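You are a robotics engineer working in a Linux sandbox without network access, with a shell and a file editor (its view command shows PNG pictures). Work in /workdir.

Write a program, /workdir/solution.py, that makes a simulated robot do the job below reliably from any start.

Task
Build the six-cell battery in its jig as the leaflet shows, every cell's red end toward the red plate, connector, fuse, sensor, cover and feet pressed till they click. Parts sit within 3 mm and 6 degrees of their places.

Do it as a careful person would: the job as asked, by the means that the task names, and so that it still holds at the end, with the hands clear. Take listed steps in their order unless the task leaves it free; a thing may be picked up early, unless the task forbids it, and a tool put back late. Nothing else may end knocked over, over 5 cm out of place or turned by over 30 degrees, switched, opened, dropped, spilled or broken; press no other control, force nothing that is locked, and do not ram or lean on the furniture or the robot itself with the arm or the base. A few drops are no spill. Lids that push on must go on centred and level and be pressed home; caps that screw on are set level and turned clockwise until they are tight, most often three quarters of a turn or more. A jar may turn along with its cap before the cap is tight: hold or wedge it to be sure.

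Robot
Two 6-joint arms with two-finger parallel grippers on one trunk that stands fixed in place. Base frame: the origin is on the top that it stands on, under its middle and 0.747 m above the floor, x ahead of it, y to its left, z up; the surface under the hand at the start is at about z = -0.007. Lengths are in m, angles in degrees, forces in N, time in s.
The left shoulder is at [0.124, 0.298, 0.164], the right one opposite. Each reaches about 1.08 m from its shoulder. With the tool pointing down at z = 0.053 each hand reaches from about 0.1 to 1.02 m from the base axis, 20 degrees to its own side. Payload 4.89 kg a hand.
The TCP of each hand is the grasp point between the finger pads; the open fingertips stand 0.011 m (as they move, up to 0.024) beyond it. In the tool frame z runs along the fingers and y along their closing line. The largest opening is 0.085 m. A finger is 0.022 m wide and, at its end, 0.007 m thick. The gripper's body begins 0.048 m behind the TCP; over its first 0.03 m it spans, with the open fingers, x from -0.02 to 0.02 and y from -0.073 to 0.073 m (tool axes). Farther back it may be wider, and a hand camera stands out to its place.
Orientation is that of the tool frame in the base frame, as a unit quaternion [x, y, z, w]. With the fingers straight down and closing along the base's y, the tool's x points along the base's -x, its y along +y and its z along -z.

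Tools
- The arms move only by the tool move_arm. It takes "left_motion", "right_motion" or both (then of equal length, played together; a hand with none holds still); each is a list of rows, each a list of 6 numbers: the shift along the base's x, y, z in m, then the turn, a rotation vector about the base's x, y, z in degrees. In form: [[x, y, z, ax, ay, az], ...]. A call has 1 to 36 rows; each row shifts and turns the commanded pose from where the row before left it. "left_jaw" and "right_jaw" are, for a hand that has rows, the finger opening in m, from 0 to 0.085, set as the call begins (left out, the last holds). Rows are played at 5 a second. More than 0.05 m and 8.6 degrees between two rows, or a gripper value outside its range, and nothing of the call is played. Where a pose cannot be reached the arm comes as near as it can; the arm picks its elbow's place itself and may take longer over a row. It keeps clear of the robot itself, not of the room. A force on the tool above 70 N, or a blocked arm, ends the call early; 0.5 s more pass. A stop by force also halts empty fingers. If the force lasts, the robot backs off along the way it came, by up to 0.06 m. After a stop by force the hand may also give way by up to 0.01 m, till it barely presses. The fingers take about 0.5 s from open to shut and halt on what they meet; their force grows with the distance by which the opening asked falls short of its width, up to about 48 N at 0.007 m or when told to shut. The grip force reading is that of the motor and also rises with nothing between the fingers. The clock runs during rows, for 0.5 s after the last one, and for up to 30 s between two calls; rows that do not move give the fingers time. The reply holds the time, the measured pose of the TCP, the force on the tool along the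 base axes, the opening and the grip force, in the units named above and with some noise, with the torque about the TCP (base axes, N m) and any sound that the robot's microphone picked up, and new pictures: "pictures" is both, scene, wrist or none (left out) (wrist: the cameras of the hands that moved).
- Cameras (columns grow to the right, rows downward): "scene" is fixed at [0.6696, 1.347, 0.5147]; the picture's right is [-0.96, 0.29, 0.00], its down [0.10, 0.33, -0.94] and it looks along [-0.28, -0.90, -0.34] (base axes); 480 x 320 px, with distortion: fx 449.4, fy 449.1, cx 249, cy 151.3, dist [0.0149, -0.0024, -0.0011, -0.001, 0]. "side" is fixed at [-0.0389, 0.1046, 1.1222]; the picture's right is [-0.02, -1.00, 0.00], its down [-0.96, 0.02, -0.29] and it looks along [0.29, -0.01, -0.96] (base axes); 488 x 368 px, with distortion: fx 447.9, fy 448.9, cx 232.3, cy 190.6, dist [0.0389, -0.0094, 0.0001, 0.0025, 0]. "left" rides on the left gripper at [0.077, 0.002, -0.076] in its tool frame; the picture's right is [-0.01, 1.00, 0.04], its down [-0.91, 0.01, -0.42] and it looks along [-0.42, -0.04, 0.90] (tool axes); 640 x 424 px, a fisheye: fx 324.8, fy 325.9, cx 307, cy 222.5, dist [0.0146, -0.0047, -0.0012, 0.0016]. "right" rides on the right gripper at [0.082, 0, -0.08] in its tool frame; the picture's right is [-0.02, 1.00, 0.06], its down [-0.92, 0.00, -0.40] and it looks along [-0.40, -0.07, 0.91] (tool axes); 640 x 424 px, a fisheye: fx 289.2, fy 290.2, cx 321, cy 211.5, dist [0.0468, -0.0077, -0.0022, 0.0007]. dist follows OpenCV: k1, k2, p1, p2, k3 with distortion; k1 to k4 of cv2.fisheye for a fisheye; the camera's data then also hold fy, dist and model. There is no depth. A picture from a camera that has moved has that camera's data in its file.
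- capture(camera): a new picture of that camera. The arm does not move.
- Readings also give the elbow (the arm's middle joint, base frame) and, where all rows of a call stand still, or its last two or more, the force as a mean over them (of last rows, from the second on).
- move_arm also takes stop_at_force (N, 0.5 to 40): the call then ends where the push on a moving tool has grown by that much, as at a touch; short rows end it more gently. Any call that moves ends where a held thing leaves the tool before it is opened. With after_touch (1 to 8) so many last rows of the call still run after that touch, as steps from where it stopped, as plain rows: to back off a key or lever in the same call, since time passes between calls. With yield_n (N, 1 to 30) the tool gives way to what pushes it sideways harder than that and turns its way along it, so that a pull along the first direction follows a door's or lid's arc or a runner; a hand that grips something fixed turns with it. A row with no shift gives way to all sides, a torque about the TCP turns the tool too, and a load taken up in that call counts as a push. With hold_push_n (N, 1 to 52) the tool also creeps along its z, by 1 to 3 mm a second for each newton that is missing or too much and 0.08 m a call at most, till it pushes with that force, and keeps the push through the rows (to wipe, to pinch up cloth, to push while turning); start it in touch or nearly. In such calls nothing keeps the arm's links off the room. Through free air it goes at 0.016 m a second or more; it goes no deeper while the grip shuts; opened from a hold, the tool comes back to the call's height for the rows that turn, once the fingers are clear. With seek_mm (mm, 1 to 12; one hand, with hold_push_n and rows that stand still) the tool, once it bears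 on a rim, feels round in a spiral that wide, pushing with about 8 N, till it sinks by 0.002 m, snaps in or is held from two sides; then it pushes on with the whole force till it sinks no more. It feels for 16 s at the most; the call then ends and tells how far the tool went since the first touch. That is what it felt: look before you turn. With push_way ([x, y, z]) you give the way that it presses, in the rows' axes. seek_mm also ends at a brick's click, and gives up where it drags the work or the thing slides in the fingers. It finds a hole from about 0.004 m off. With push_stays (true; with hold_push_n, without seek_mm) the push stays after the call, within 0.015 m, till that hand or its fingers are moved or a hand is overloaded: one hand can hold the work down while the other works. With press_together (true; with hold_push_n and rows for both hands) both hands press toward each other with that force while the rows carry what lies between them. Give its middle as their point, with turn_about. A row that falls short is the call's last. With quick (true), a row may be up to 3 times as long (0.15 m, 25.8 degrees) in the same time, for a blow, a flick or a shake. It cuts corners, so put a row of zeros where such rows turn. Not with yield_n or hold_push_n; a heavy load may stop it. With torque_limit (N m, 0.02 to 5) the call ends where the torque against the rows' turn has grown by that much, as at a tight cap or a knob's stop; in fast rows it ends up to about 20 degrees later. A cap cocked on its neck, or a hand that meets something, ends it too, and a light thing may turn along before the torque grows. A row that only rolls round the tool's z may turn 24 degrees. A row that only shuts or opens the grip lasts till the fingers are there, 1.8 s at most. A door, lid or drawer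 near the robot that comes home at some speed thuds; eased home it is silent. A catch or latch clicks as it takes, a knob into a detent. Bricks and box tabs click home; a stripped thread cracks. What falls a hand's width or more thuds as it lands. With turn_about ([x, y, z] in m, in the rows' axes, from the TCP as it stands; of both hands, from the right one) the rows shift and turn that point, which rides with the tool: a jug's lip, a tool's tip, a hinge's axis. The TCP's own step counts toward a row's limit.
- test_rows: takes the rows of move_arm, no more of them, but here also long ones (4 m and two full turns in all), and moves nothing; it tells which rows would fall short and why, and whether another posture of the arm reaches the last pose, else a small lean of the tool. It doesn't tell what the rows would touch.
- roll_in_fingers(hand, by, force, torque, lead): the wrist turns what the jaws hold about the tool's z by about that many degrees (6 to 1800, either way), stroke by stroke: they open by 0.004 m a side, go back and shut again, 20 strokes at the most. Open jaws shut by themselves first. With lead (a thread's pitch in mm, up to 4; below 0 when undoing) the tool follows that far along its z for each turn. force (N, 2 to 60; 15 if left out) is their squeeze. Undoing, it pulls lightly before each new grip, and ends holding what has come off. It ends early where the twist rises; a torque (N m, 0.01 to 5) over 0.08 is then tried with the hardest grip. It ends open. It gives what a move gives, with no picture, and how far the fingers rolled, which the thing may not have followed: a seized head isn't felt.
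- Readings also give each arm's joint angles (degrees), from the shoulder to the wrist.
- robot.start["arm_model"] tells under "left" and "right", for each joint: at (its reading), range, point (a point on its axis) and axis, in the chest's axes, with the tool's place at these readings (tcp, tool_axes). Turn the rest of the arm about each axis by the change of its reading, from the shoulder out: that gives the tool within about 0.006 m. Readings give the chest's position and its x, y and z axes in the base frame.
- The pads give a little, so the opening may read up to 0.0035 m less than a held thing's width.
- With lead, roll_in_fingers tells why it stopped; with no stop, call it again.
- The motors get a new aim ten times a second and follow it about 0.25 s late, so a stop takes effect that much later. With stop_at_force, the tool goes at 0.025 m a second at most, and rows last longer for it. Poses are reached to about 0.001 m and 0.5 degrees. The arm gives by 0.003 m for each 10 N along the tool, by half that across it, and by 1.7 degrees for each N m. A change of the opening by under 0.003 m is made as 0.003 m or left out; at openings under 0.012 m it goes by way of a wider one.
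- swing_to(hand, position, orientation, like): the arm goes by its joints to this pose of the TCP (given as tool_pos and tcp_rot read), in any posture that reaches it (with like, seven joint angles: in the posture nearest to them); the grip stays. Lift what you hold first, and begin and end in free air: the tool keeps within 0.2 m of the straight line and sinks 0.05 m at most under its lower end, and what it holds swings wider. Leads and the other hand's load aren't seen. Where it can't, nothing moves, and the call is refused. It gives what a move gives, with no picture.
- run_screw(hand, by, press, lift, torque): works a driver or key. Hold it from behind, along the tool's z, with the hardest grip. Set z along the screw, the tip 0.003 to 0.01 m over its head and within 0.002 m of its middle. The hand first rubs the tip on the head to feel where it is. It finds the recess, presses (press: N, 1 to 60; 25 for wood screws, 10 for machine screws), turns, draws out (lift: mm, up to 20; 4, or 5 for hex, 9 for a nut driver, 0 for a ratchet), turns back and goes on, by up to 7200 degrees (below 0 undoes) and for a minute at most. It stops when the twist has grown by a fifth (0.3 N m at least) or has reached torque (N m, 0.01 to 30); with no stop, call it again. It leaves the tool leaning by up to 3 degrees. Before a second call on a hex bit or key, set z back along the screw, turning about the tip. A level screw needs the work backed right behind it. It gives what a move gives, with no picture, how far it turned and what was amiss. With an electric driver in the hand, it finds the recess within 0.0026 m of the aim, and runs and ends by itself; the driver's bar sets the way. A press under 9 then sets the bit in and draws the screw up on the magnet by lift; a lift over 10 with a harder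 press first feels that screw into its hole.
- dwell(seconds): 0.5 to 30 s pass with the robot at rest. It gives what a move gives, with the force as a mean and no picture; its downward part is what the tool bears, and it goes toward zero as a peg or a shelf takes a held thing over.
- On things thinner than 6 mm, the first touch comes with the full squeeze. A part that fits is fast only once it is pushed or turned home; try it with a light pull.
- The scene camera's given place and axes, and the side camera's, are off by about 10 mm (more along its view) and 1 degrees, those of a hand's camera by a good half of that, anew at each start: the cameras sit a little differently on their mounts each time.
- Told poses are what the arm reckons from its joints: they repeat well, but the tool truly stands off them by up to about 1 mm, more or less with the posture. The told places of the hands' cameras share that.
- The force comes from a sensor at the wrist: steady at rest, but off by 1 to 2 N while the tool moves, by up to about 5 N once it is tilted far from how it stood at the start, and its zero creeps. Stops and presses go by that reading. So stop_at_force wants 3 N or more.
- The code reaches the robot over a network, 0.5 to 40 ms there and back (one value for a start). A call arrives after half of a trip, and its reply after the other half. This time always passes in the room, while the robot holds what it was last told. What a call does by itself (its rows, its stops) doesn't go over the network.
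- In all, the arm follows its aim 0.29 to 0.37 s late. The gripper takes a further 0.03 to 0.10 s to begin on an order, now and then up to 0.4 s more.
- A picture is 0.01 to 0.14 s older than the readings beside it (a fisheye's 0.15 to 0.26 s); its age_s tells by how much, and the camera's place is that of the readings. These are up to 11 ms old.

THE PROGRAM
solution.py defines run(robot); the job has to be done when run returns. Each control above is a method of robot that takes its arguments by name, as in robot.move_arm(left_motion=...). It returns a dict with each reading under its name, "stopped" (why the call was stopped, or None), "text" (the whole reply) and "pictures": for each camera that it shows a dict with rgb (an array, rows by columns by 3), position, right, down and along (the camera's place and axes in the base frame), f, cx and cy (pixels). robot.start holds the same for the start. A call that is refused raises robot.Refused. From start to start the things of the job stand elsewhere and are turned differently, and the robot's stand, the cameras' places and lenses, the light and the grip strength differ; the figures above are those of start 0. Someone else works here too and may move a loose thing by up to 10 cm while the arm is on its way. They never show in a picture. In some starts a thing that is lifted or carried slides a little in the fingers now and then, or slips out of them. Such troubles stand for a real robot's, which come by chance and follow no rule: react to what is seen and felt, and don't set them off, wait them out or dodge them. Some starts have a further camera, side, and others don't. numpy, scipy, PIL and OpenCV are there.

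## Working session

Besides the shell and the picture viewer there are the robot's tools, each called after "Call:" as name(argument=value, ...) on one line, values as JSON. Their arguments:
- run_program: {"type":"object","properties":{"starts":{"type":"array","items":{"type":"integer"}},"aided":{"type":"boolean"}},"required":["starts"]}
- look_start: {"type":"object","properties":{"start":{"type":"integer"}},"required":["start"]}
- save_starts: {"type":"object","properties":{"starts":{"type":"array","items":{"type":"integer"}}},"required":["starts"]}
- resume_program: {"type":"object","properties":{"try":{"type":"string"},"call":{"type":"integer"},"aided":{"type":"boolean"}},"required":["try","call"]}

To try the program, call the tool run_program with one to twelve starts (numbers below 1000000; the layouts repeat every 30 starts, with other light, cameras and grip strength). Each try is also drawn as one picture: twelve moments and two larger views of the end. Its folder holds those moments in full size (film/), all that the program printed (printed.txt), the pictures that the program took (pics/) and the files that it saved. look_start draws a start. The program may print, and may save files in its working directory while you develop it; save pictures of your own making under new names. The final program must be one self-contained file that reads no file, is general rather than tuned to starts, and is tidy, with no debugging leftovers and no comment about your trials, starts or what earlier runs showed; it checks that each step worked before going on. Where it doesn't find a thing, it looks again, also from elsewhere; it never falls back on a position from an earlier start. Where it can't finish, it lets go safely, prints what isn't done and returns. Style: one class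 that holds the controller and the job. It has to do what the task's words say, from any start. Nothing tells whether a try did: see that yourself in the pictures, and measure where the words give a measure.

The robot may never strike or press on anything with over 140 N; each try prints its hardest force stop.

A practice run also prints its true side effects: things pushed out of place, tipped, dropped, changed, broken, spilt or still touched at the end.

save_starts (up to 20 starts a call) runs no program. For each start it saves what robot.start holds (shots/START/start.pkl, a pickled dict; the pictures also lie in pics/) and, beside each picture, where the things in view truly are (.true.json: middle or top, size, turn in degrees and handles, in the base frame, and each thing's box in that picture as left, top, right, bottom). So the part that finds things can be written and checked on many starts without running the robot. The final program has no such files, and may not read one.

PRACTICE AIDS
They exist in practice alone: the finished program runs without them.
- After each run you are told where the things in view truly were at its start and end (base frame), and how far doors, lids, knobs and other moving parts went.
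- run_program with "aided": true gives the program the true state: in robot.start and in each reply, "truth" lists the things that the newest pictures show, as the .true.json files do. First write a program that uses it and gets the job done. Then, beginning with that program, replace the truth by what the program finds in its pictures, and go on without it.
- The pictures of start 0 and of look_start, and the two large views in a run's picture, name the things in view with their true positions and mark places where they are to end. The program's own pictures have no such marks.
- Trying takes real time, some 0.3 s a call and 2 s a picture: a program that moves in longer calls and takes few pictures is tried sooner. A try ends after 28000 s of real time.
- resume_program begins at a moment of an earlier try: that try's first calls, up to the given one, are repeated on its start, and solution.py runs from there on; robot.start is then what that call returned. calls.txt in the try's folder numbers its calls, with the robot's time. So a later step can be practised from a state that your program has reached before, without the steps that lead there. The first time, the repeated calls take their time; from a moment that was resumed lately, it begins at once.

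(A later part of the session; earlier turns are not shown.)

Call:
run_program(starts=[36,32,33,35,43,44,47,48,49,34,42,51], aided=true)

```text
start 36: the program ran to its end; ended at 2596 s after 2083 calls; force stops 2, the hardest at 84 N; side effects: none; picture: runs/015_start36/film.png
truly, at the start (base frame, m): battery shell middle [0.4, 0.346, 0.014], turned -88.0 degrees; minus plate middle [0.45, 0.111, 0.007], turned 147.0 degrees; link plate middle [0.266, 0.426, 0.007], turned -160.0 degrees; link plate middle [0.179, 0.101, 0.007], turned -84.0 degrees; plus plate middle [0.304, 0.314, 0.013], turned 98.0 degrees; battery cell middle [0.276, -0.088, 0.011], turned -160.0 degrees; battery cell middle [0.166, -0.134, 0.011], turned -35.0 degrees; battery cell middle [0.436, -0.006, 0.008], turned 116.0 degrees; battery cell middle [0.417, -0.484, 0.008], turned 43.0 degrees; battery cell middle [0.337, -0.348, 0.014], turned 80.0 degrees; battery cell middle [0.441, -0.146, 0.014], turned -16.0 degrees; protection board middle [0.45, -0.247, 0.002], turned 76.0 degrees; battery connector middle [0.248, -0.224, 0.009], turned -49.0 degrees; thermal fuse middle [0.256, -0.293, 0.009], turned -111.0 degrees; heat sensor middle [0.156, 0.04, 0.003], turned -18.0 degrees; battery cover middle [0.576, 0.427, 0.011], turned 13.0 degrees
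truly, at the end (base frame, m): battery shell middle [0.328, 0.067, 0.018], turned -101.0 degrees; minus plate middle [0.333, 0.102, 0.027], turned 175.0 degrees; link plate middle [0.314, 0.073, 0.014], turned 32.0 degrees; link plate middle [0.316, 0.034, 0.02], turned -101.0 degrees; plus plate middle [0.303, -0.036, 0.02], turned 79.0 degrees; battery cell middle [0.349, 0.141, 0.021], turned -101.0 degrees; battery cell middle [0.32, -0.004, 0.021], turned -101.0 degrees; battery cell middle [0.329, 0.067, 0.03], turned -90.0 degrees; battery cell middle [0.31, 0.07, 0.027], turned -98.0 degrees; battery cell middle [0.327, 0.144, 0.021], turned -100.0 degrees; battery cell middle [0.441, -0.146, 0.014], turned -16.0 degrees; protection board middle [0.358, 0.106, 0.021], turned -101.0 degrees; battery connector middle [0.346, 0.046, 0.022], turned -102.0 degrees; thermal fuse middle [0.34, 0.016, 0.02], turned 79.0 degrees; heat sensor middle [0.336, -0.005, 0.021], turned 79.0 degrees; battery cover middle [0.576, 0.427, 0.011], turned 13.0 degrees
minus plate: the left arm stopped short: stopped in row 2 (left hand): the held thing left the tool; the commanded pose is now the measured one
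board: the fingers didn't close on the board
board: the board wasn't where it had been seen
connector: the connector isn't home in its seat
connector: the connector didn't go into its seat
fuse: the fuse isn't home in its seat
fuse: the fuse isn't home in its seat
fuse: the fuse didn't go into its seat
fuse: the fuse didn't go into its seat
fuse: the fuse didn't go into its seat
cell: the fingers didn't close on the cell
cell: the cell wasn't where it had been seen
cell: the cell isn't home in its seat
cell: the cell isn't home in its seat
cell: the fingers didn't close on the cell
cell: there is no way to take the cell
cell: there is no way to take the cell
cell: the fingers didn't close on the cell
cell: the fingers didn't close on the cell
cell: the cell isn't home in its seat
cell: the cell isn't home in its seat
cell: the cell isn't home in its seat
cell: the cell isn't home in its seat
cell: the cell isn't home in its seat
cell: the cell isn't home in its seat
cell: the cell isn't home in its seat
cell: there is no way to take the cell
cell: the left arm stopped short: stopped in row 2 (left hand): the held thing left the tool; the commanded pose is now the measured one
cell: the left arm stopped short: stopped in row 3 (left hand): the force on the tool passed its limit at 70 N (the readings are from after the stop); the commanded pose is now the measured one
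cell: the fingers didn't close on the cell
cell: the cell isn't home in its seat
cell: the cell isn't home in its seat
cell: the cell isn't home in its seat
cell: the cell isn't home in its seat
cell: the cell isn't home in its seat
cell: the cell isn't home in its seat
cell: the cell isn't home in its seat
cell: the cell isn't home in its seat
cell: the cell isn't home in its seat
cell: the cell isn't home in its seat
cell: the cell isn't home in its seat
cell: the cell isn't home in its seat
cell: the cell isn't home in its seat
cell: the cell isn't home in its seat
Stopping: the cell couldn't be fitted
Not fitted: cell, cover, foot

start 32: the program ran to its end; ended at 837 s after 601 calls; force stops 0; side effects: none; picture: runs/015_start32/film.png
truly, at the start (base frame, m): battery shell middle [0.432, 0.364, 0.009], turned 52.0 degrees; minus plate middle [0.184, 0.235, 0.002], turned 50.0 degrees; link plate middle [0.34, 0.394, 0.008], turned -145.0 degrees; link plate middle [0.222, 0.158, 0.002], turned 167.0 degrees; plus plate middle [0.249, 0.42, 0.002], turned -36.0 degrees; battery cell middle [0.21, -0.053, 0.002], turned 78.0 degrees; battery cell middle [0.278, -0.09, 0.002], turned -162.0 degrees; battery cell middle [0.435, 0.112, 0.002], turned 135.0 degrees; battery cell middle [0.469, -0.43, 0.002], turned -144.0 degrees; battery cell middle [0.257, -0.369, 0.008], turned -68.0 degrees; battery cell middle [0.385, -0.467, 0.002], turned -115.0 degrees; protection board middle [0.438, -0.028, 0.002], turned 106.0 degrees; battery connector middle [0.297, -0.178, 0.003], turned -2.0 degrees; thermal fuse middle [0.11, -0.108, -0.003], turned -49.0 degrees; battery cover middle [0.318, 0.543, 0.003], turned 170.0 degrees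; rubber foot middle [0.556, -0.3, 0.001], turned 104.0 degrees
truly, at the end (base frame, m): battery shell middle [0.327, 0.061, 0.012], turned -100.0 degrees; minus plate middle [0.34, 0.163, 0.014], turned 80.0 degrees; link plate middle [0.328, 0.095, 0.014], turned 80.0 degrees; link plate middle [0.316, 0.028, 0.014], turned 80.0 degrees; plus plate middle [0.304, -0.039, 0.014], turned 80.0 degrees; battery cell middle [0.21, -0.053, 0.002], turned 78.0 degrees; battery cell middle [0.278, -0.09, 0.002], turned -162.0 degrees; battery cell middle [0.435, 0.112, 0.002], turned 135.0 degrees; battery cell middle [0.469, -0.43, 0.002], turned -144.0 degrees; battery cell middle [0.257, -0.369, 0.008], turned -68.0 degrees; battery cell middle [0.385, -0.467, 0.002], turned -115.0 degrees; protection board middle [0.355, 0.099, 0.015], turned -100.0 degrees; battery connector middle [0.345, 0.04, 0.016], turned -100.0 degrees; thermal fuse middle [0.11, -0.108, -0.003], turned -49.0 degrees; heat sensor middle [0.207, -0.456, -0.003], turned -102.0 degrees; battery cover middle [0.318, 0.543, 0.003], turned 170.0 degrees
minus plate: the right arm stopped short: stopped in row 9 (right hand): the held thing left the tool; the commanded pose is now the measured one
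plus plate: there is no free way for the right arm
connector: the fingers didn't close on the connector
connector: the connector wasn't where it had been seen
connector: the left arm stopped short: stopped in row 12 (left hand): the held thing left the tool; the commanded pose is now the measured one
fuse: there is no free way for the left arm
fuse: there is no free way for the left arm
fuse: there is no free way for the left arm
fuse: there is no free way for the left arm
fuse: there is no free way for the left arm
fuse: there is no free way for the left arm
fuse: there is no free way for the left arm
fuse: there is no free way for the left arm
fuse: there is no free way for the left arm
fuse: there is no free way for the left arm
fuse: there is no free way for the left arm
fuse: there is no free way for the left arm
fuse: there is no free way for the left arm
fuse: there is no free way for the left arm
fuse: there is no free way for the left arm
fuse: there is no free way for the left arm
fuse: there is no free way for the left arm
fuse: there is no free way for the left arm
Stopping: the fuse couldn't be fitted
Not fitted: fuse, sensor, cell, cover, foot

start 33: the program ran to its end; ended at 1283 s after 1039 calls; force stops 0; side effects: none; picture: runs/015_start33/film.png
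truly, at the start (base frame, m): battery shell middle [0.401, 0.31, 0.011], turned 72.0 degrees; minus plate middle [0.439, 0.03, 0.004], turned -114.0 degrees; link plate middle [0.293, 0.316, 0.01], turned 75.0 degrees; link plate middle [0.306, 0.161, 0.01], turned 89.0 degrees; plus plate middle [0.219, 0.374, 0.004], turned -66.0 degrees; battery cell middle [0.171, 0.05, 0.004], turned -131.0 degrees; battery cell middle [0.234, -0.163, 0.004], turned -176.0 degrees; battery cell middle [0.373, -0.071, 0.004], turned -60.0 degrees; battery cell middle [0.48, -0.4, 0.004], turned 169.0 degrees; battery cell middle [0.353, -0.546, 0.004], turned -15.0 degrees; battery cell middle [0.086, -0.175, 0.004], turned 97.0 degrees; protection board middle [0.295, -0.386, 0.01], turned -29.0 degrees; battery connector middle [0.349, -0.189, 0.0], turned 65.0 degrees; thermal fuse middle [0.079, -0.009, 0.0], turned 120.0 degrees; heat sensor middle [0.361, -0.302, 0.004], turned -103.0 degrees; battery cover middle [0.483, 0.186, 0.006], turned -112.0 degrees
truly, at the end (base frame, m): battery shell middle [0.267, -0.018, 0.014], turned -104.0 degrees; minus plate middle [0.285, 0.079, 0.016], turned -104.0 degrees; link plate middle [0.269, 0.015, 0.016], turned -103.0 degrees; link plate middle [0.254, -0.05, 0.016], turned 77.0 degrees; plus plate middle [0.239, -0.114, 0.016], turned 76.0 degrees; battery cell middle [0.171, 0.05, 0.004], turned -131.0 degrees; battery cell middle [0.234, -0.163, 0.004], turned -176.0 degrees; battery cell middle [0.373, -0.071, 0.004], turned -60.0 degrees; battery cell middle [0.48, -0.4, 0.004], turned 169.0 degrees; battery cell middle [0.353, -0.546, 0.004], turned -15.0 degrees; battery cell middle [0.086, -0.175, 0.004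], turned 97.0 degrees; protection board middle [0.296, 0.017, 0.016], turned 76.0 degrees; battery connector middle [0.283, -0.039, 0.018], turned 76.0 degrees; thermal fuse middle [0.079, -0.009, 0.0], turned 120.0 degrees; heat sensor middle [0.361, -0.302, 0.004], turned -103.0 degrees; battery cover middle [0.483, 0.186, 0.006], turned -112.0 degrees
board: something lies where the board was to go
connector: the right arm stopped short: stopped in row 13 (right hand): the held thing left the tool; the commanded pose is now the measured one
connector: the connector isn't home in its seat
connector: the connector isn't home in its seat
connector: the connector isn't home in its seat
connector: the connector has moved
connector: the connector isn't home in its seat
connector: the connector isn't home in its seat
connector: the connector isn't home in its seat
connector: the connector isn't home in its seat
connector: the connector isn't home in its seat
connector: the connector isn't home in its seat
connector: the connector isn't home in its seat
connector: the connector isn't home in its seat
connector: the fingers didn't close on the connector
connector: the connector has moved
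connector: the connector isn't home in its seat
connector: the connector isn't home in its seat
Stopping: the connector couldn't be fitted
Not fitted: connector, fuse, sensor, cell, cover, foot

start 35: the program ran to its end; ended at 1211 s after 905 calls; force stops 0; side effects: none; picture: runs/015_start35/film.png
truly, at the start (base frame, m): battery shell middle [0.397, 0.311, 0.011], turned 79.0 degrees; minus plate middle [0.643, 0.278, 0.004], turned -163.0 degrees; link plate middle [0.221, 0.338, 0.004], turned -71.0 degrees; link plate middle [0.45, 0.109, 0.004], turned -67.0 degrees; plus plate middle [0.35, 0.435, 0.01], turned -27.0 degrees; battery cell middle [0.151, -0.038, 0.005], turned 166.0 degrees; battery cell middle [0.109, -0.101, 0.005], turned -73.0 degrees; battery cell middle [0.192, 0.068, 0.005], turned -64.0 degrees; battery cell middle [0.522, -0.292, 0.005], turned -76.0 degrees; battery cell middle [0.368, -0.481, 0.005], turned 16.0 degrees; battery cell middle [0.215, -0.285, 0.011], turned 111.0 degrees; protection board middle [0.356, -0.352, 0.011], turned -15.0 degrees; battery connector middle [0.405, -0.161, 0.006], turned -27.0 degrees; thermal fuse middle [0.28, -0.226, 0.006], turned -61.0 degrees; heat sensor middle [0.515, -0.39, 0.0], turned -137.0 degrees; battery cover middle [0.558, 0.378, 0.006], turned 85.0 degrees
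truly, at the end (base frame, m): battery shell middle [0.343, 0.059, 0.015], turned -99.0 degrees; minus plate middle [0.355, 0.165, 0.017], turned 81.0 degrees; link plate middle [0.343, 0.095, 0.017], turned 81.0 degrees; link plate middle [0.332, 0.025, 0.017], turned 81.0 degrees; plus plate middle [0.322, -0.046, 0.017], turned -99.0 degrees; battery cell middle [0.338, 0.132, 0.018], turned -99.0 degrees; battery cell middle [0.338, -0.013, 0.018], turned -99.0 degrees; battery cell middle [0.316, -0.009, 0.018], turned -99.0 degrees; battery cell middle [0.327, 0.061, 0.018], turned -99.0 degrees; battery cell middle [0.349, 0.058, 0.018], turned -99.0 degrees; battery cell middle [0.36, 0.128, 0.018], turned -99.0 degrees; protection board middle [0.371, 0.099, 0.018], turned -99.0 degrees; battery connector middle [0.362, 0.038, 0.02], turned 81.0 degrees; thermal fuse middle [0.357, 0.008, 0.017], turned -99.0 degrees; heat sensor middle [0.354, -0.014, 0.018], turned 81.0 degrees; battery cover middle [0.343, 0.059, 0.024], turned -99.0 degrees
fuse: the fuse didn't go into its seat
sensor: the sensor wasn't where it had been seen
foot: the left arm can't go that way
foot: the left arm can't go that way
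The battery is built.

start 43: the program did not end by itself; ended at 85 s after 58 calls; force stops 0; side effects: none; picture: runs/015_start43/film.png
truly, at the start (base frame, m): battery shell middle [0.246, 0.25, 0.009], turned -91.0 degrees; minus plate middle [0.277, 0.029, 0.011], turned -5.0 degrees; link plate middle [0.123, 0.209, 0.0], turned 15.0 degrees; link plate middle [0.371, 0.128, 0.008], turned 2.0 degrees; plus plate middle [0.15, 0.269, 0.008], turned -55.0 degrees; battery cell middle [0.174, -0.034, 0.002], turned -98.0 degrees; battery cell middle [0.135, -0.277, 0.002], turned -44.0 degrees; battery cell middle [0.53, -0.218, 0.002], turned -83.0 degrees; battery cell middle [0.53, -0.568, 0.002], turned -113.0 degrees; battery cell middle [0.367, -0.343, 0.008], turned -138.0 degrees; battery cell middle [0.405, -0.183, 0.002], turned -136.0 degrees; protection board middle [0.585, -0.26, 0.002], turned 96.0 degrees; battery connector middle [0.389, -0.555, -0.003], turned 36.0 degrees; thermal fuse middle [0.23, -0.442, -0.003], turned 141.0 degrees; heat sensor middle [0.454, -0.321, 0.003], turned -49.0 degrees; battery cover middle [0.418, -0.026, 0.0], turned -61.0 degrees
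truly, at the end (base frame, m): battery shell middle [0.246, 0.25, 0.009], turned -91.0 degrees; minus plate middle [0.277, 0.029, 0.011], turned -5.0 degrees; link plate middle [0.123, 0.209, 0.0], turned 15.0 degrees; link plate middle [0.371, 0.128, 0.008], turned 2.0 degrees; plus plate middle [0.15, 0.269, 0.008], turned -55.0 degrees; battery cell middle [0.174, -0.034, 0.002], turned -98.0 degrees; battery cell middle [0.135, -0.277, 0.002], turned -44.0 degrees; battery cell middle [0.53, -0.218, 0.002], turned -83.0 degrees; battery cell middle [0.53, -0.568, 0.002], turned -113.0 degrees; battery cell middle [0.367, -0.343, 0.008], turned -138.0 degrees; battery cell middle [0.405, -0.183, 0.002], turned -136.0 degrees; protection board middle [0.585, -0.26, 0.002], turned 96.0 degrees; battery connector middle [0.389, -0.555, -0.003], turned 36.0 degrees; thermal fuse middle [0.23, -0.442, -0.003], turned 141.0 degrees; heat sensor middle [0.454, -0.321, 0.003], turned -49.0 degrees; battery cover middle [0.418, -0.026, 0.0], turned -61.0 degrees

start 44: the program ran to its end; ended at 1132 s after 732 calls; force stops 0; side effects: none; picture: runs/015_start44/film.png
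truly, at the start (base frame, m): battery shell middle [0.253, 0.491, 0.015], turned -73.0 degrees; minus plate middle [0.098, 0.6, 0.014], turned -139.0 degrees; link plate middle [0.469, 0.55, 0.008], turned -136.0 degrees; link plate middle [0.165, 0.274, 0.008], turned 28.0 degrees; plus plate middle [0.219, 0.657, 0.001], turned -112.0 degrees; battery cell middle [0.434, -0.315, 0.008], turned -177.0 degrees; battery cell middle [0.261, -0.017, 0.017], turned 96.0 degrees; battery cell middle [0.142, -0.009, 0.008], turned 62.0 degrees; battery cell middle [0.393, 0.142, 0.008], turned 84.0 degrees; battery cell middle [0.164, -0.131, 0.008], turned 68.0 degrees; battery cell middle [0.499, -0.24, 0.015], turned -168.0 degrees; protection board middle [0.136, 0.074, 0.008], turned -156.0 degrees; battery connector middle [0.377, 0.069, 0.003], turned 106.0 degrees; thermal fuse middle [0.528, -0.163, 0.009], turned -105.0 degrees; heat sensor middle [0.371, -0.036, 0.009], turned -132.0 degrees; battery cover middle [0.316, 0.628, 0.011], turned -81.0 degrees
truly, at the end (base frame, m): battery shell middle [0.276, 0.183, 0.02], turned -78.0 degrees; minus plate middle [0.247, 0.295, 0.022], turned 102.0 degrees; link plate middle [0.469, 0.55, 0.008], turned -136.0 degrees; link plate middle [0.165, 0.274, 0.008], turned 28.0 degrees; plus plate middle [0.219, 0.657, 0.001], turned -112.0 degrees; battery cell middle [0.434, -0.315, 0.008], turned -177.0 degrees; battery cell middle [0.261, -0.017, 0.017], turned 96.0 degrees; battery cell middle [0.142, -0.009, 0.008], turned 62.0 degrees; battery cell middle [0.393, 0.142, 0.008], turned 84.0 degrees; battery cell middle [0.164, -0.131, 0.008], turned 68.0 degrees; battery cell middle [0.499, -0.24, 0.015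], turned -168.0 degrees; protection board middle [0.136, 0.074, 0.008], turned -156.0 degrees; battery connector middle [0.377, 0.069, 0.003], turned 106.0 degrees; thermal fuse middle [0.528, -0.163, 0.009], turned -105.0 degrees; heat sensor middle [0.371, -0.036, 0.009], turned -132.0 degrees; battery cover middle [0.316, 0.628, 0.011], turned -81.0 degrees
shell: the right arm can't go that way
shell: the right arm can't go that way
shell: there is no free way for the right arm
shell: there is no free way for the right arm
shell: there is no free way for the right arm
shell: the right arm can't go that way
shell: the right arm can't go that way
minus plate: the left arm can't go that way
minus plate: the minus plate wasn't where it had been seen
minus plate: the minus plate wasn't where it had been seen
minus plate: the minus plate wasn't where it had been seen
minus plate: the minus plate wasn't where it had been seen
minus plate: the minus plate wasn't where it had been seen
minus plate: the minus plate wasn't where it had been seen
minus plate: the minus plate wasn't where it had been seen
minus plate: no minus plate was found
minus plate: no minus plate was found
minus plate: the minus plate wasn't where it had been seen
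minus plate: no minus plate was found
minus plate: the minus plate wasn't where it had been seen
minus plate: the minus plate wasn't where it had been seen
minus plate: the minus plate wasn't where it had been seen
minus plate: the minus plate wasn't where it had been seen
minus plate: no minus plate was found
Stopping: the minus plate couldn't be fitted
Not fitted: minus plate, link plate, plus plate, board, connector, fuse, sensor, cell, cover, foot

start 47: the program did not end by itself; ended at 81 s after 56 calls; force stops 0; side effects: none; picture: runs/015_start47/film.png
truly, at the start (base frame, m): battery shell middle [0.389, 0.038, 0.014], turned -68.0 degrees; minus plate middle [0.236, -0.145, 0.001], turned 131.0 degrees; link plate middle [0.115, 0.105, 0.007], turned -158.0 degrees; link plate middle [0.225, 0.103, 0.013], turned -129.0 degrees; plus plate middle [0.017, 0.211, 0.007], turned -121.0 degrees; battery cell middle [0.451, -0.401, 0.014], turned -106.0 degrees; battery cell middle [0.412, -0.303, 0.014], turned 160.0 degrees; battery cell middle [0.12, -0.266, 0.008], turned -83.0 degrees; battery cell middle [0.429, -0.671, 0.008], turned 42.0 degrees; battery cell middle [0.44, -0.163, 0.008], turned -62.0 degrees; battery cell middle [0.387, -0.701, 0.008], turned -26.0 degrees; protection board middle [0.214, -0.06, 0.014], turned 173.0 degrees; battery connector middle [0.376, -0.445, 0.009], turned -141.0 degrees; thermal fuse middle [0.363, -0.532, 0.009], turned -83.0 degrees; heat sensor middle [0.291, -0.4, 0.009], turned -42.0 degrees; battery cover middle [0.456, 0.258, 0.01], turned -19.0 degrees
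truly, at the end (base frame, m): battery shell middle [0.389, 0.038, 0.014], turned -68.0 degrees; minus plate middle [0.236, -0.145, 0.001], turned 131.0 degrees; link plate middle [0.115, 0.105, 0.007], turned -158.0 degrees; link plate middle [0.225, 0.103, 0.013], turned -129.0 degrees; plus plate middle [0.017, 0.211, 0.007], turned -121.0 degrees; battery cell middle [0.451, -0.401, 0.014], turned -106.0 degrees; battery cell middle [0.412, -0.303, 0.014], turned 160.0 degrees; battery cell middle [0.12, -0.266, 0.008], turned -83.0 degrees; battery cell middle [0.429, -0.671, 0.008], turned 42.0 degrees; battery cell middle [0.44, -0.163, 0.008], turned -62.0 degrees; battery cell middle [0.387, -0.701, 0.008], turned -26.0 degrees; protection board middle [0.214, -0.06, 0.014], turned 173.0 degrees; battery connector middle [0.376, -0.445, 0.009], turned -141.0 degrees; thermal fuse middle [0.363, -0.532, 0.009], turned -83.0 degrees; heat sensor middle [0.291, -0.4, 0.009], turned -42.0 degrees; battery cover middle [0.456, 0.258, 0.01], turned -19.0 degrees

start 48: the program ran to its end; ended at 1428 s after 957 calls; force stops 0; side effects: none; picture: runs/015_start48/film.png
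truly, at the start (base frame, m): battery shell middle [0.395, 0.246, 0.01], turned -92.0 degrees; minus plate middle [0.086, 0.038, 0.003], turned -60.0 degrees; link plate middle [0.49, 0.395, 0.002], turned -96.0 degrees; link plate middle [0.306, 0.125, 0.009], turned 143.0 degrees; plus plate middle [0.194, 0.31, 0.003], turned 3.0 degrees; battery cell middle [0.234, -0.494, 0.01], turned 104.0 degrees; battery cell middle [0.388, -0.336, 0.01], turned -80.0 degrees; battery cell middle [0.301, -0.545, 0.004], turned -165.0 degrees; battery cell middle [0.417, -0.25, 0.01], turned 4.0 degrees; battery cell middle [0.487, -0.566, 0.004], turned 44.0 degrees; battery cell middle [0.172, -0.371, 0.007], turned -30.0 degrees; protection board middle [0.448, 0.024, 0.004], turned -79.0 degrees; battery connector middle [0.263, -0.278, 0.006], turned 111.0 degrees; thermal fuse middle [0.159, -0.491, -0.001], turned 72.0 degrees; heat sensor middle [0.338, -0.27, 0.005], turned 126.0 degrees; battery cover middle [0.554, 0.24, 0.006], turned -33.0 degrees
truly, at the end (base frame, m): battery shell middle [0.318, -0.054, 0.014], turned -96.0 degrees; minus plate middle [0.323, 0.05, 0.016], turned -96.0 degrees; link plate middle [0.309, -0.088, 0.016], turned 84.0 degrees; link plate middle [0.317, -0.019, 0.016], turned 84.0 degrees; plus plate middle [0.302, -0.156, 0.016], turned -96.0 degrees; battery cell middle [0.234, -0.494, 0.01], turned 104.0 degrees; battery cell middle [0.388, -0.336, 0.01], turned -80.0 degrees; battery cell middle [0.301, -0.545, 0.004], turned -165.0 degrees; battery cell middle [0.33, 0.015, 0.017], turned -96.0 degrees; battery cell middle [0.487, -0.566, 0.004], turned 44.0 degrees; battery cell middle [0.159, -0.371, 0.004], turned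 -30.0 degrees; protection board middle [0.343, -0.013, 0.017], turned -96.0 degrees; battery connector middle [0.337, -0.073, 0.019], turned 85.0 degrees; thermal fuse middle [0.334, -0.102, 0.017], turned -96.0 degrees; heat sensor middle [0.332, -0.123, 0.016], turned -96.0 degrees; battery cover middle [0.554, 0.24, 0.006], turned -33.0 degrees
link plate: the right arm stopped short: stopped in row 3 (right hand): the held thing left the tool; the commanded pose is now the measured one
cell: the left arm can't go that way
cell: the fingers didn't close on the cell
cell: the right arm can't go that way
cell: the left arm can't go that way
cell: the left arm can't go that way
cell: the right arm can't go that way
cell: the right arm can't go that way
cell: the fingers didn't close on the cell
cell: there is no way to take the cell
cell: there is no way to take the cell
cell: there is no way to take the cell
cell: there is no way to take the cell
cell: there is no way to take the cell
cell: there is no way to take the cell
cell: there is no way to take the cell
cell: there is no way to take the cell
cell: there is no way to take the cell
cell: there is no way to take the cell
cell: there is no way to take the cell
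cell: there is no way to take the cell
cell: there is no way to take the cell
cell: there is no way to take the cell
cell: there is no way to take the cell
cell: there is no way to take the cell
cell: there is no way to take the cell
cell: there is no way to take the cell
cell: there is no way to take the cell
cell: there is no way to take the cell
cell: there is no way to take the cell
cell: there is no way to take the cell
cell: there is no way to take the cell
cell: there is no way to take the cell
cell: there is no way to take the cell
cell: there is no way to take the cell
cell: there is no way to take the cell
cell: there is no way to take the cell
cell: there is no way to take the cell
Stopping: the cell couldn't be fitted
Not fitted: cell, cover, foot

start 49: the program did not end by itself; ended at 69 s after 50 calls; force stops 0; side effects: none; picture: runs/015_start49/film.png
truly, at the start (base frame, m): battery shell middle [0.526, 0.383, 0.011], turned 58.0 degrees; minus plate middle [0.484, 0.203, 0.005], turned 31.0 degrees; link plate middle [0.236, 0.536, 0.005], turned 54.0 degrees; link plate middle [0.252, 0.387, 0.003], turned -7.0 degrees; plus plate middle [0.282, 0.449, 0.011], turned 3.0 degrees; battery cell middle [0.429, 0.005, 0.005], turned 123.0 degrees; battery cell middle [0.253, -0.307, 0.011], turned 5.0 degrees; battery cell middle [0.499, -0.377, 0.005], turned -13.0 degrees; battery cell middle [0.199, 0.012, 0.005], turned 66.0 degrees; battery cell middle [0.495, -0.213, 0.005], turned -88.0 degrees; battery cell middle [0.337, -0.111, 0.011], turned -25.0 degrees; protection board middle [0.441, 0.121, 0.005], turned -47.0 degrees; battery connector middle [0.188, -0.297, 0.006], turned -60.0 degrees; thermal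 fuse middle [0.309, -0.252, 0.006], turned -14.0 degrees; heat sensor middle [0.039, -0.202, 0.0], turned -77.0 degrees; battery cover middle [0.367, 0.417, 0.008], turned 77.0 degrees
truly, at the end (base frame, m): battery shell middle [0.526, 0.383, 0.011], turned 58.0 degrees; minus plate middle [0.484, 0.203, 0.005], turned 31.0 degrees; link plate middle [0.236, 0.536, 0.005], turned 54.0 degrees; link plate middle [0.252, 0.387, 0.003], turned -7.0 degrees; plus plate middle [0.282, 0.449, 0.011], turned 3.0 degrees; battery cell middle [0.429, 0.005, 0.005], turned 123.0 degrees; battery cell middle [0.253, -0.307, 0.011], turned 5.0 degrees; battery cell middle [0.499, -0.377, 0.005], turned -13.0 degrees; battery cell middle [0.199, 0.012, 0.005], turned 66.0 degrees; battery cell middle [0.495, -0.213, 0.005], turned -88.0 degrees; battery cell middle [0.337, -0.111, 0.011], turned -25.0 degrees; protection board middle [0.441, 0.121, 0.005], turned -47.0 degrees; battery connector middle [0.188, -0.297, 0.006], turned -60.0 degrees; thermal fuse middle [0.309, -0.252, 0.006], turned -14.0 degrees; heat sensor middle [0.039, -0.202, 0.0], turned -77.0 degrees; battery cover middle [0.367, 0.417, 0.008], turned 77.0 degrees

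start 34: the program ran to its end; ended at 1290 s after 868 calls; force stops 0; side effects: none; picture: runs/015_start34/film.png
truly, at the start (base frame, m): battery shell middle [0.483, 0.231, 0.014], turned 71.0 degrees; minus plate middle [0.44, -0.064, 0.007], turned -168.0 degrees; link plate middle [0.125, 0.143, 0.007], turned -149.0 degrees; link plate middle [0.282, 0.023, 0.013], turned -53.0 degrees; plus plate middle [0.124, 0.184, 0.007], turned -88.0 degrees; battery cell middle [0.257, -0.155, 0.008], turned 107.0 degrees; battery cell middle [0.152, -0.367, 0.008], turned 117.0 degrees; battery cell middle [0.442, -0.139, 0.008], turned -170.0 degrees; battery cell middle [0.442, -0.23, 0.008], turned -106.0 degrees; battery cell middle [0.404, -0.425, 0.014], turned 92.0 degrees; battery cell middle [0.271, -0.426, 0.014], turned -141.0 degrees; protection board middle [0.43, -0.583, 0.019], turned 115.0 degrees; battery connector middle [0.18, -0.076, 0.002], turned -2.0 degrees; thermal fuse middle [0.385, -0.538, 0.008], turned 146.0 degrees; heat sensor middle [0.393, -0.587, 0.008], turned 0.0 degrees; battery cover middle [0.371, 0.173, 0.01], turned 76.0 degrees
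truly, at the end (base frame, m): battery shell middle [0.549, -0.029, 0.008], turned 98.0 degrees; minus plate middle [0.57, -0.141, 0.01], turned -82.0 degrees; link plate middle [0.56, -0.066, 0.01], turned -82.0 degrees; link plate middle [0.55, 0.01, 0.01], turned 98.0 degrees; plus plate middle [0.54, 0.085, 0.01], turned 98.0 degrees; battery cell middle [0.257, -0.155, 0.008], turned 107.0 degrees; battery cell middle [0.152, -0.367, 0.008], turned 117.0 degrees; battery cell middle [0.442, -0.139, 0.008], turned -170.0 degrees; battery cell middle [0.525, -0.255, 0.008], turned -106.0 degrees; battery cell middle [0.404, -0.425, 0.014], turned 92.0 degrees; battery cell middle [0.271, -0.426, 0.014], turned -141.0 degrees; protection board middle [0.532, -0.078, 0.011], turned 97.0 degrees; battery connector middle [0.363, -0.182, 0.02], turned 90.0 degrees; thermal fuse middle [0.385, -0.538, 0.008], turned 146.0 degrees; heat sensor middle [0.393, -0.587, 0.008], turned 0.0 degrees; battery cover middle [0.371, 0.173, 0.01], turned 76.0 degrees
board: the board has moved
board: the board has moved
board: the board has moved
board: the board wasn't where it had been seen
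board: the board wasn't where it had been seen
connector: the connector didn't go into its seat
connector: the fingers didn't close on the connector
connector: the connector isn't home in its seat
connector: the connector has moved
connector: the connector has moved
connector: the connector wasn't where it had been seen
connector: the connector wasn't where it had been seen
connector: the fingers didn't close on the connector
connector: the connector wasn't where it had been seen
connector: the connector wasn't where it had been seen
connector: the connector isn't home in its seat
connector: the connector wasn't where it had been seen
connector: the connector wasn't where it had been seen
connector: the connector wasn't where it had been seen
connector: the connector wasn't where it had been seen
connector: the fingers didn't close on the connector
connector: something lies where the connector was to go
Stopping: the connector couldn't be fitted
Not fitted: connector, fuse, sensor, cell, cover, foot

start 42: the program did not end by itself; ended at 81 s after 56 calls; force stops 0; side effects: none; picture: runs/015_start42/film.png
truly, at the start (base frame, m): battery shell middle [0.356, 0.251, 0.012], turned 122.0 degrees; minus plate middle [0.35, 0.009, 0.005], turned -4.0 degrees; link plate middle [0.097, 0.146, 0.005], turned -96.0 degrees; link plate middle [0.184, 0.17, 0.011], turned 129.0 degrees; plus plate middle [0.22, 0.219, 0.011], turned 99.0 degrees; battery cell middle [0.171, -0.127, 0.005], turned 37.0 degrees; battery cell middle [0.367, -0.251, 0.009], turned -72.0 degrees; battery cell middle [0.305, -0.385, 0.011], turned 162.0 degrees; battery cell middle [0.31, -0.56, 0.011], turned -46.0 degrees; battery cell middle [0.184,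 -0.222, 0.005], turned -48.0 degrees; battery cell middle [0.342, -0.167, 0.005], turned -74.0 degrees; protection board middle [0.263, -0.275, 0.002], turned 177.0 degrees; battery connector middle [0.43, -0.544, 0.006], turned 21.0 degrees; thermal fuse middle [0.167, -0.481, 0.0], turned 61.0 degrees; heat sensor middle [0.209, -0.47, 0.006], turned -35.0 degrees; battery cover middle [0.1, 0.301, 0.007], turned 178.0 degrees
truly, at the end (base frame, m): battery shell middle [0.356, 0.251, 0.012], turned 122.0 degrees; minus plate middle [0.35, 0.009, 0.005], turned -4.0 degrees; link plate middle [0.097, 0.146, 0.005], turned -96.0 degrees; link plate middle [0.184, 0.17, 0.011], turned 129.0 degrees; plus plate middle [0.22, 0.219, 0.011], turned 99.0 degrees; battery cell middle [0.171, -0.127, 0.005], turned 37.0 degrees; battery cell middle [0.367, -0.251, 0.009], turned -72.0 degrees; battery cell middle [0.305, -0.385, 0.011], turned 162.0 degrees; battery cell middle [0.31, -0.56, 0.011], turned -46.0 degrees; battery cell middle [0.184, -0.222, 0.005], turned -48.0 degrees; battery cell middle [0.342, -0.167, 0.005], turned -74.0 degrees; protection board middle [0.263, -0.275, 0.002], turned 177.0 degrees; battery connector middle [0.43, -0.544, 0.006], turned 21.0 degrees; thermal fuse middle [0.167, -0.481, 0.0], turned 61.0 degrees; heat sensor middle [0.209, -0.47, 0.006], turned -35.0 degrees; battery cover middle [0.1, 0.301, 0.007], turned 178.0 degrees

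start 51: the program ran to its end; ended at 883 s after 602 calls; force stops 0; side effects: none; picture: runs/015_start51/film.png
truly, at the start (base frame, m): battery shell middle [0.357, 0.258, 0.009], turned -88.0 degrees; minus plate middle [0.241, 0.067, 0.002], turned 142.0 degrees; link plate middle [0.174, 0.337, 0.002], turned -91.0 degrees; link plate middle [0.209, -0.091, 0.002], turned -17.0 degrees; plus plate middle [0.199, 0.377, 0.002], turned -141.0 degrees; battery cell middle [0.183, -0.471, 0.008], turned -1.0 degrees; battery cell middle [0.267, -0.585, 0.002], turned 137.0 degrees; battery cell middle [0.285, -0.359, 0.008], turned -79.0 degrees; battery cell middle [0.366, -0.527, 0.006], turned -91.0 degrees; battery cell middle [0.431, -0.285, 0.008], turned -23.0 degrees; battery cell middle [0.503, -0.356, 0.002], turned -48.0 degrees; protection board middle [0.452, 0.041, 0.002], turned 145.0 degrees; battery connector middle [0.132, -0.171, -0.003], turned 55.0 degrees; thermal fuse middle [0.569, -0.325, -0.003], turned -1.0 degrees; heat sensor middle [0.246, -0.377, 0.003], turned -1.0 degrees; battery cover middle [0.489, 0.314, 0.005], turned -104.0 degrees
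truly, at the end (base frame, m): battery shell middle [0.308, -0.052, 0.012], turned -95.0 degrees; minus plate middle [0.311, 0.05, 0.014], turned -95.0 degrees; link plate middle [0.306, -0.018, 0.014], turned 85.0 degrees; link plate middle [0.3, -0.085, 0.014], turned -96.0 degrees; plus plate middle [0.294, -0.153, 0.014], turned 85.0 degrees; battery cell middle [0.183, -0.471, 0.008], turned -1.0 degrees; battery cell middle [0.267, -0.585, 0.002], turned 137.0 degrees; battery cell middle [0.285, -0.359, 0.008], turned -79.0 degrees; battery cell middle [0.366, -0.527, 0.006], turned -91.0 degrees; battery cell middle [0.431, -0.285, 0.008], turned -23.0 degrees; battery cell middle [0.503, -0.356, 0.002], turned -48.0 degrees; protection board middle [0.332, -0.012, 0.014], turned 85.0 degrees; battery connector middle [0.328, -0.071, 0.016], turned -95.0 degrees; heat sensor middle [0.187, 0.082, 0.002], turned -180.0 degrees; battery cover middle [0.489, 0.314, 0.005], turned -104.0 degrees; rubber foot middle [0.294, -0.268, 0.007], turned 35.0 degrees
plus plate: the right arm can't go that way
sensor: there is no way to take the sensor
sensor: there is no way to take the sensor
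sensor: there is no way to take the sensor
sensor: there is no way to take the sensor
sensor: there is no way to take the sensor
sensor: there is no way to take the sensor
sensor: there is no way to take the sensor
sensor: there is no way to take the sensor
sensor: there is no way to take the sensor
sensor: there is no way to take the sensor
sensor: there is no way to take the sensor
sensor: there is no way to take the sensor
sensor: there is no way to take the sensor
sensor: there is no way to take the sensor
sensor: there is no way to take the sensor
sensor: there is no way to take the sensor
Stopping: the sensor couldn't be fitted
Not fitted: sensor, cell, cover, foot
```

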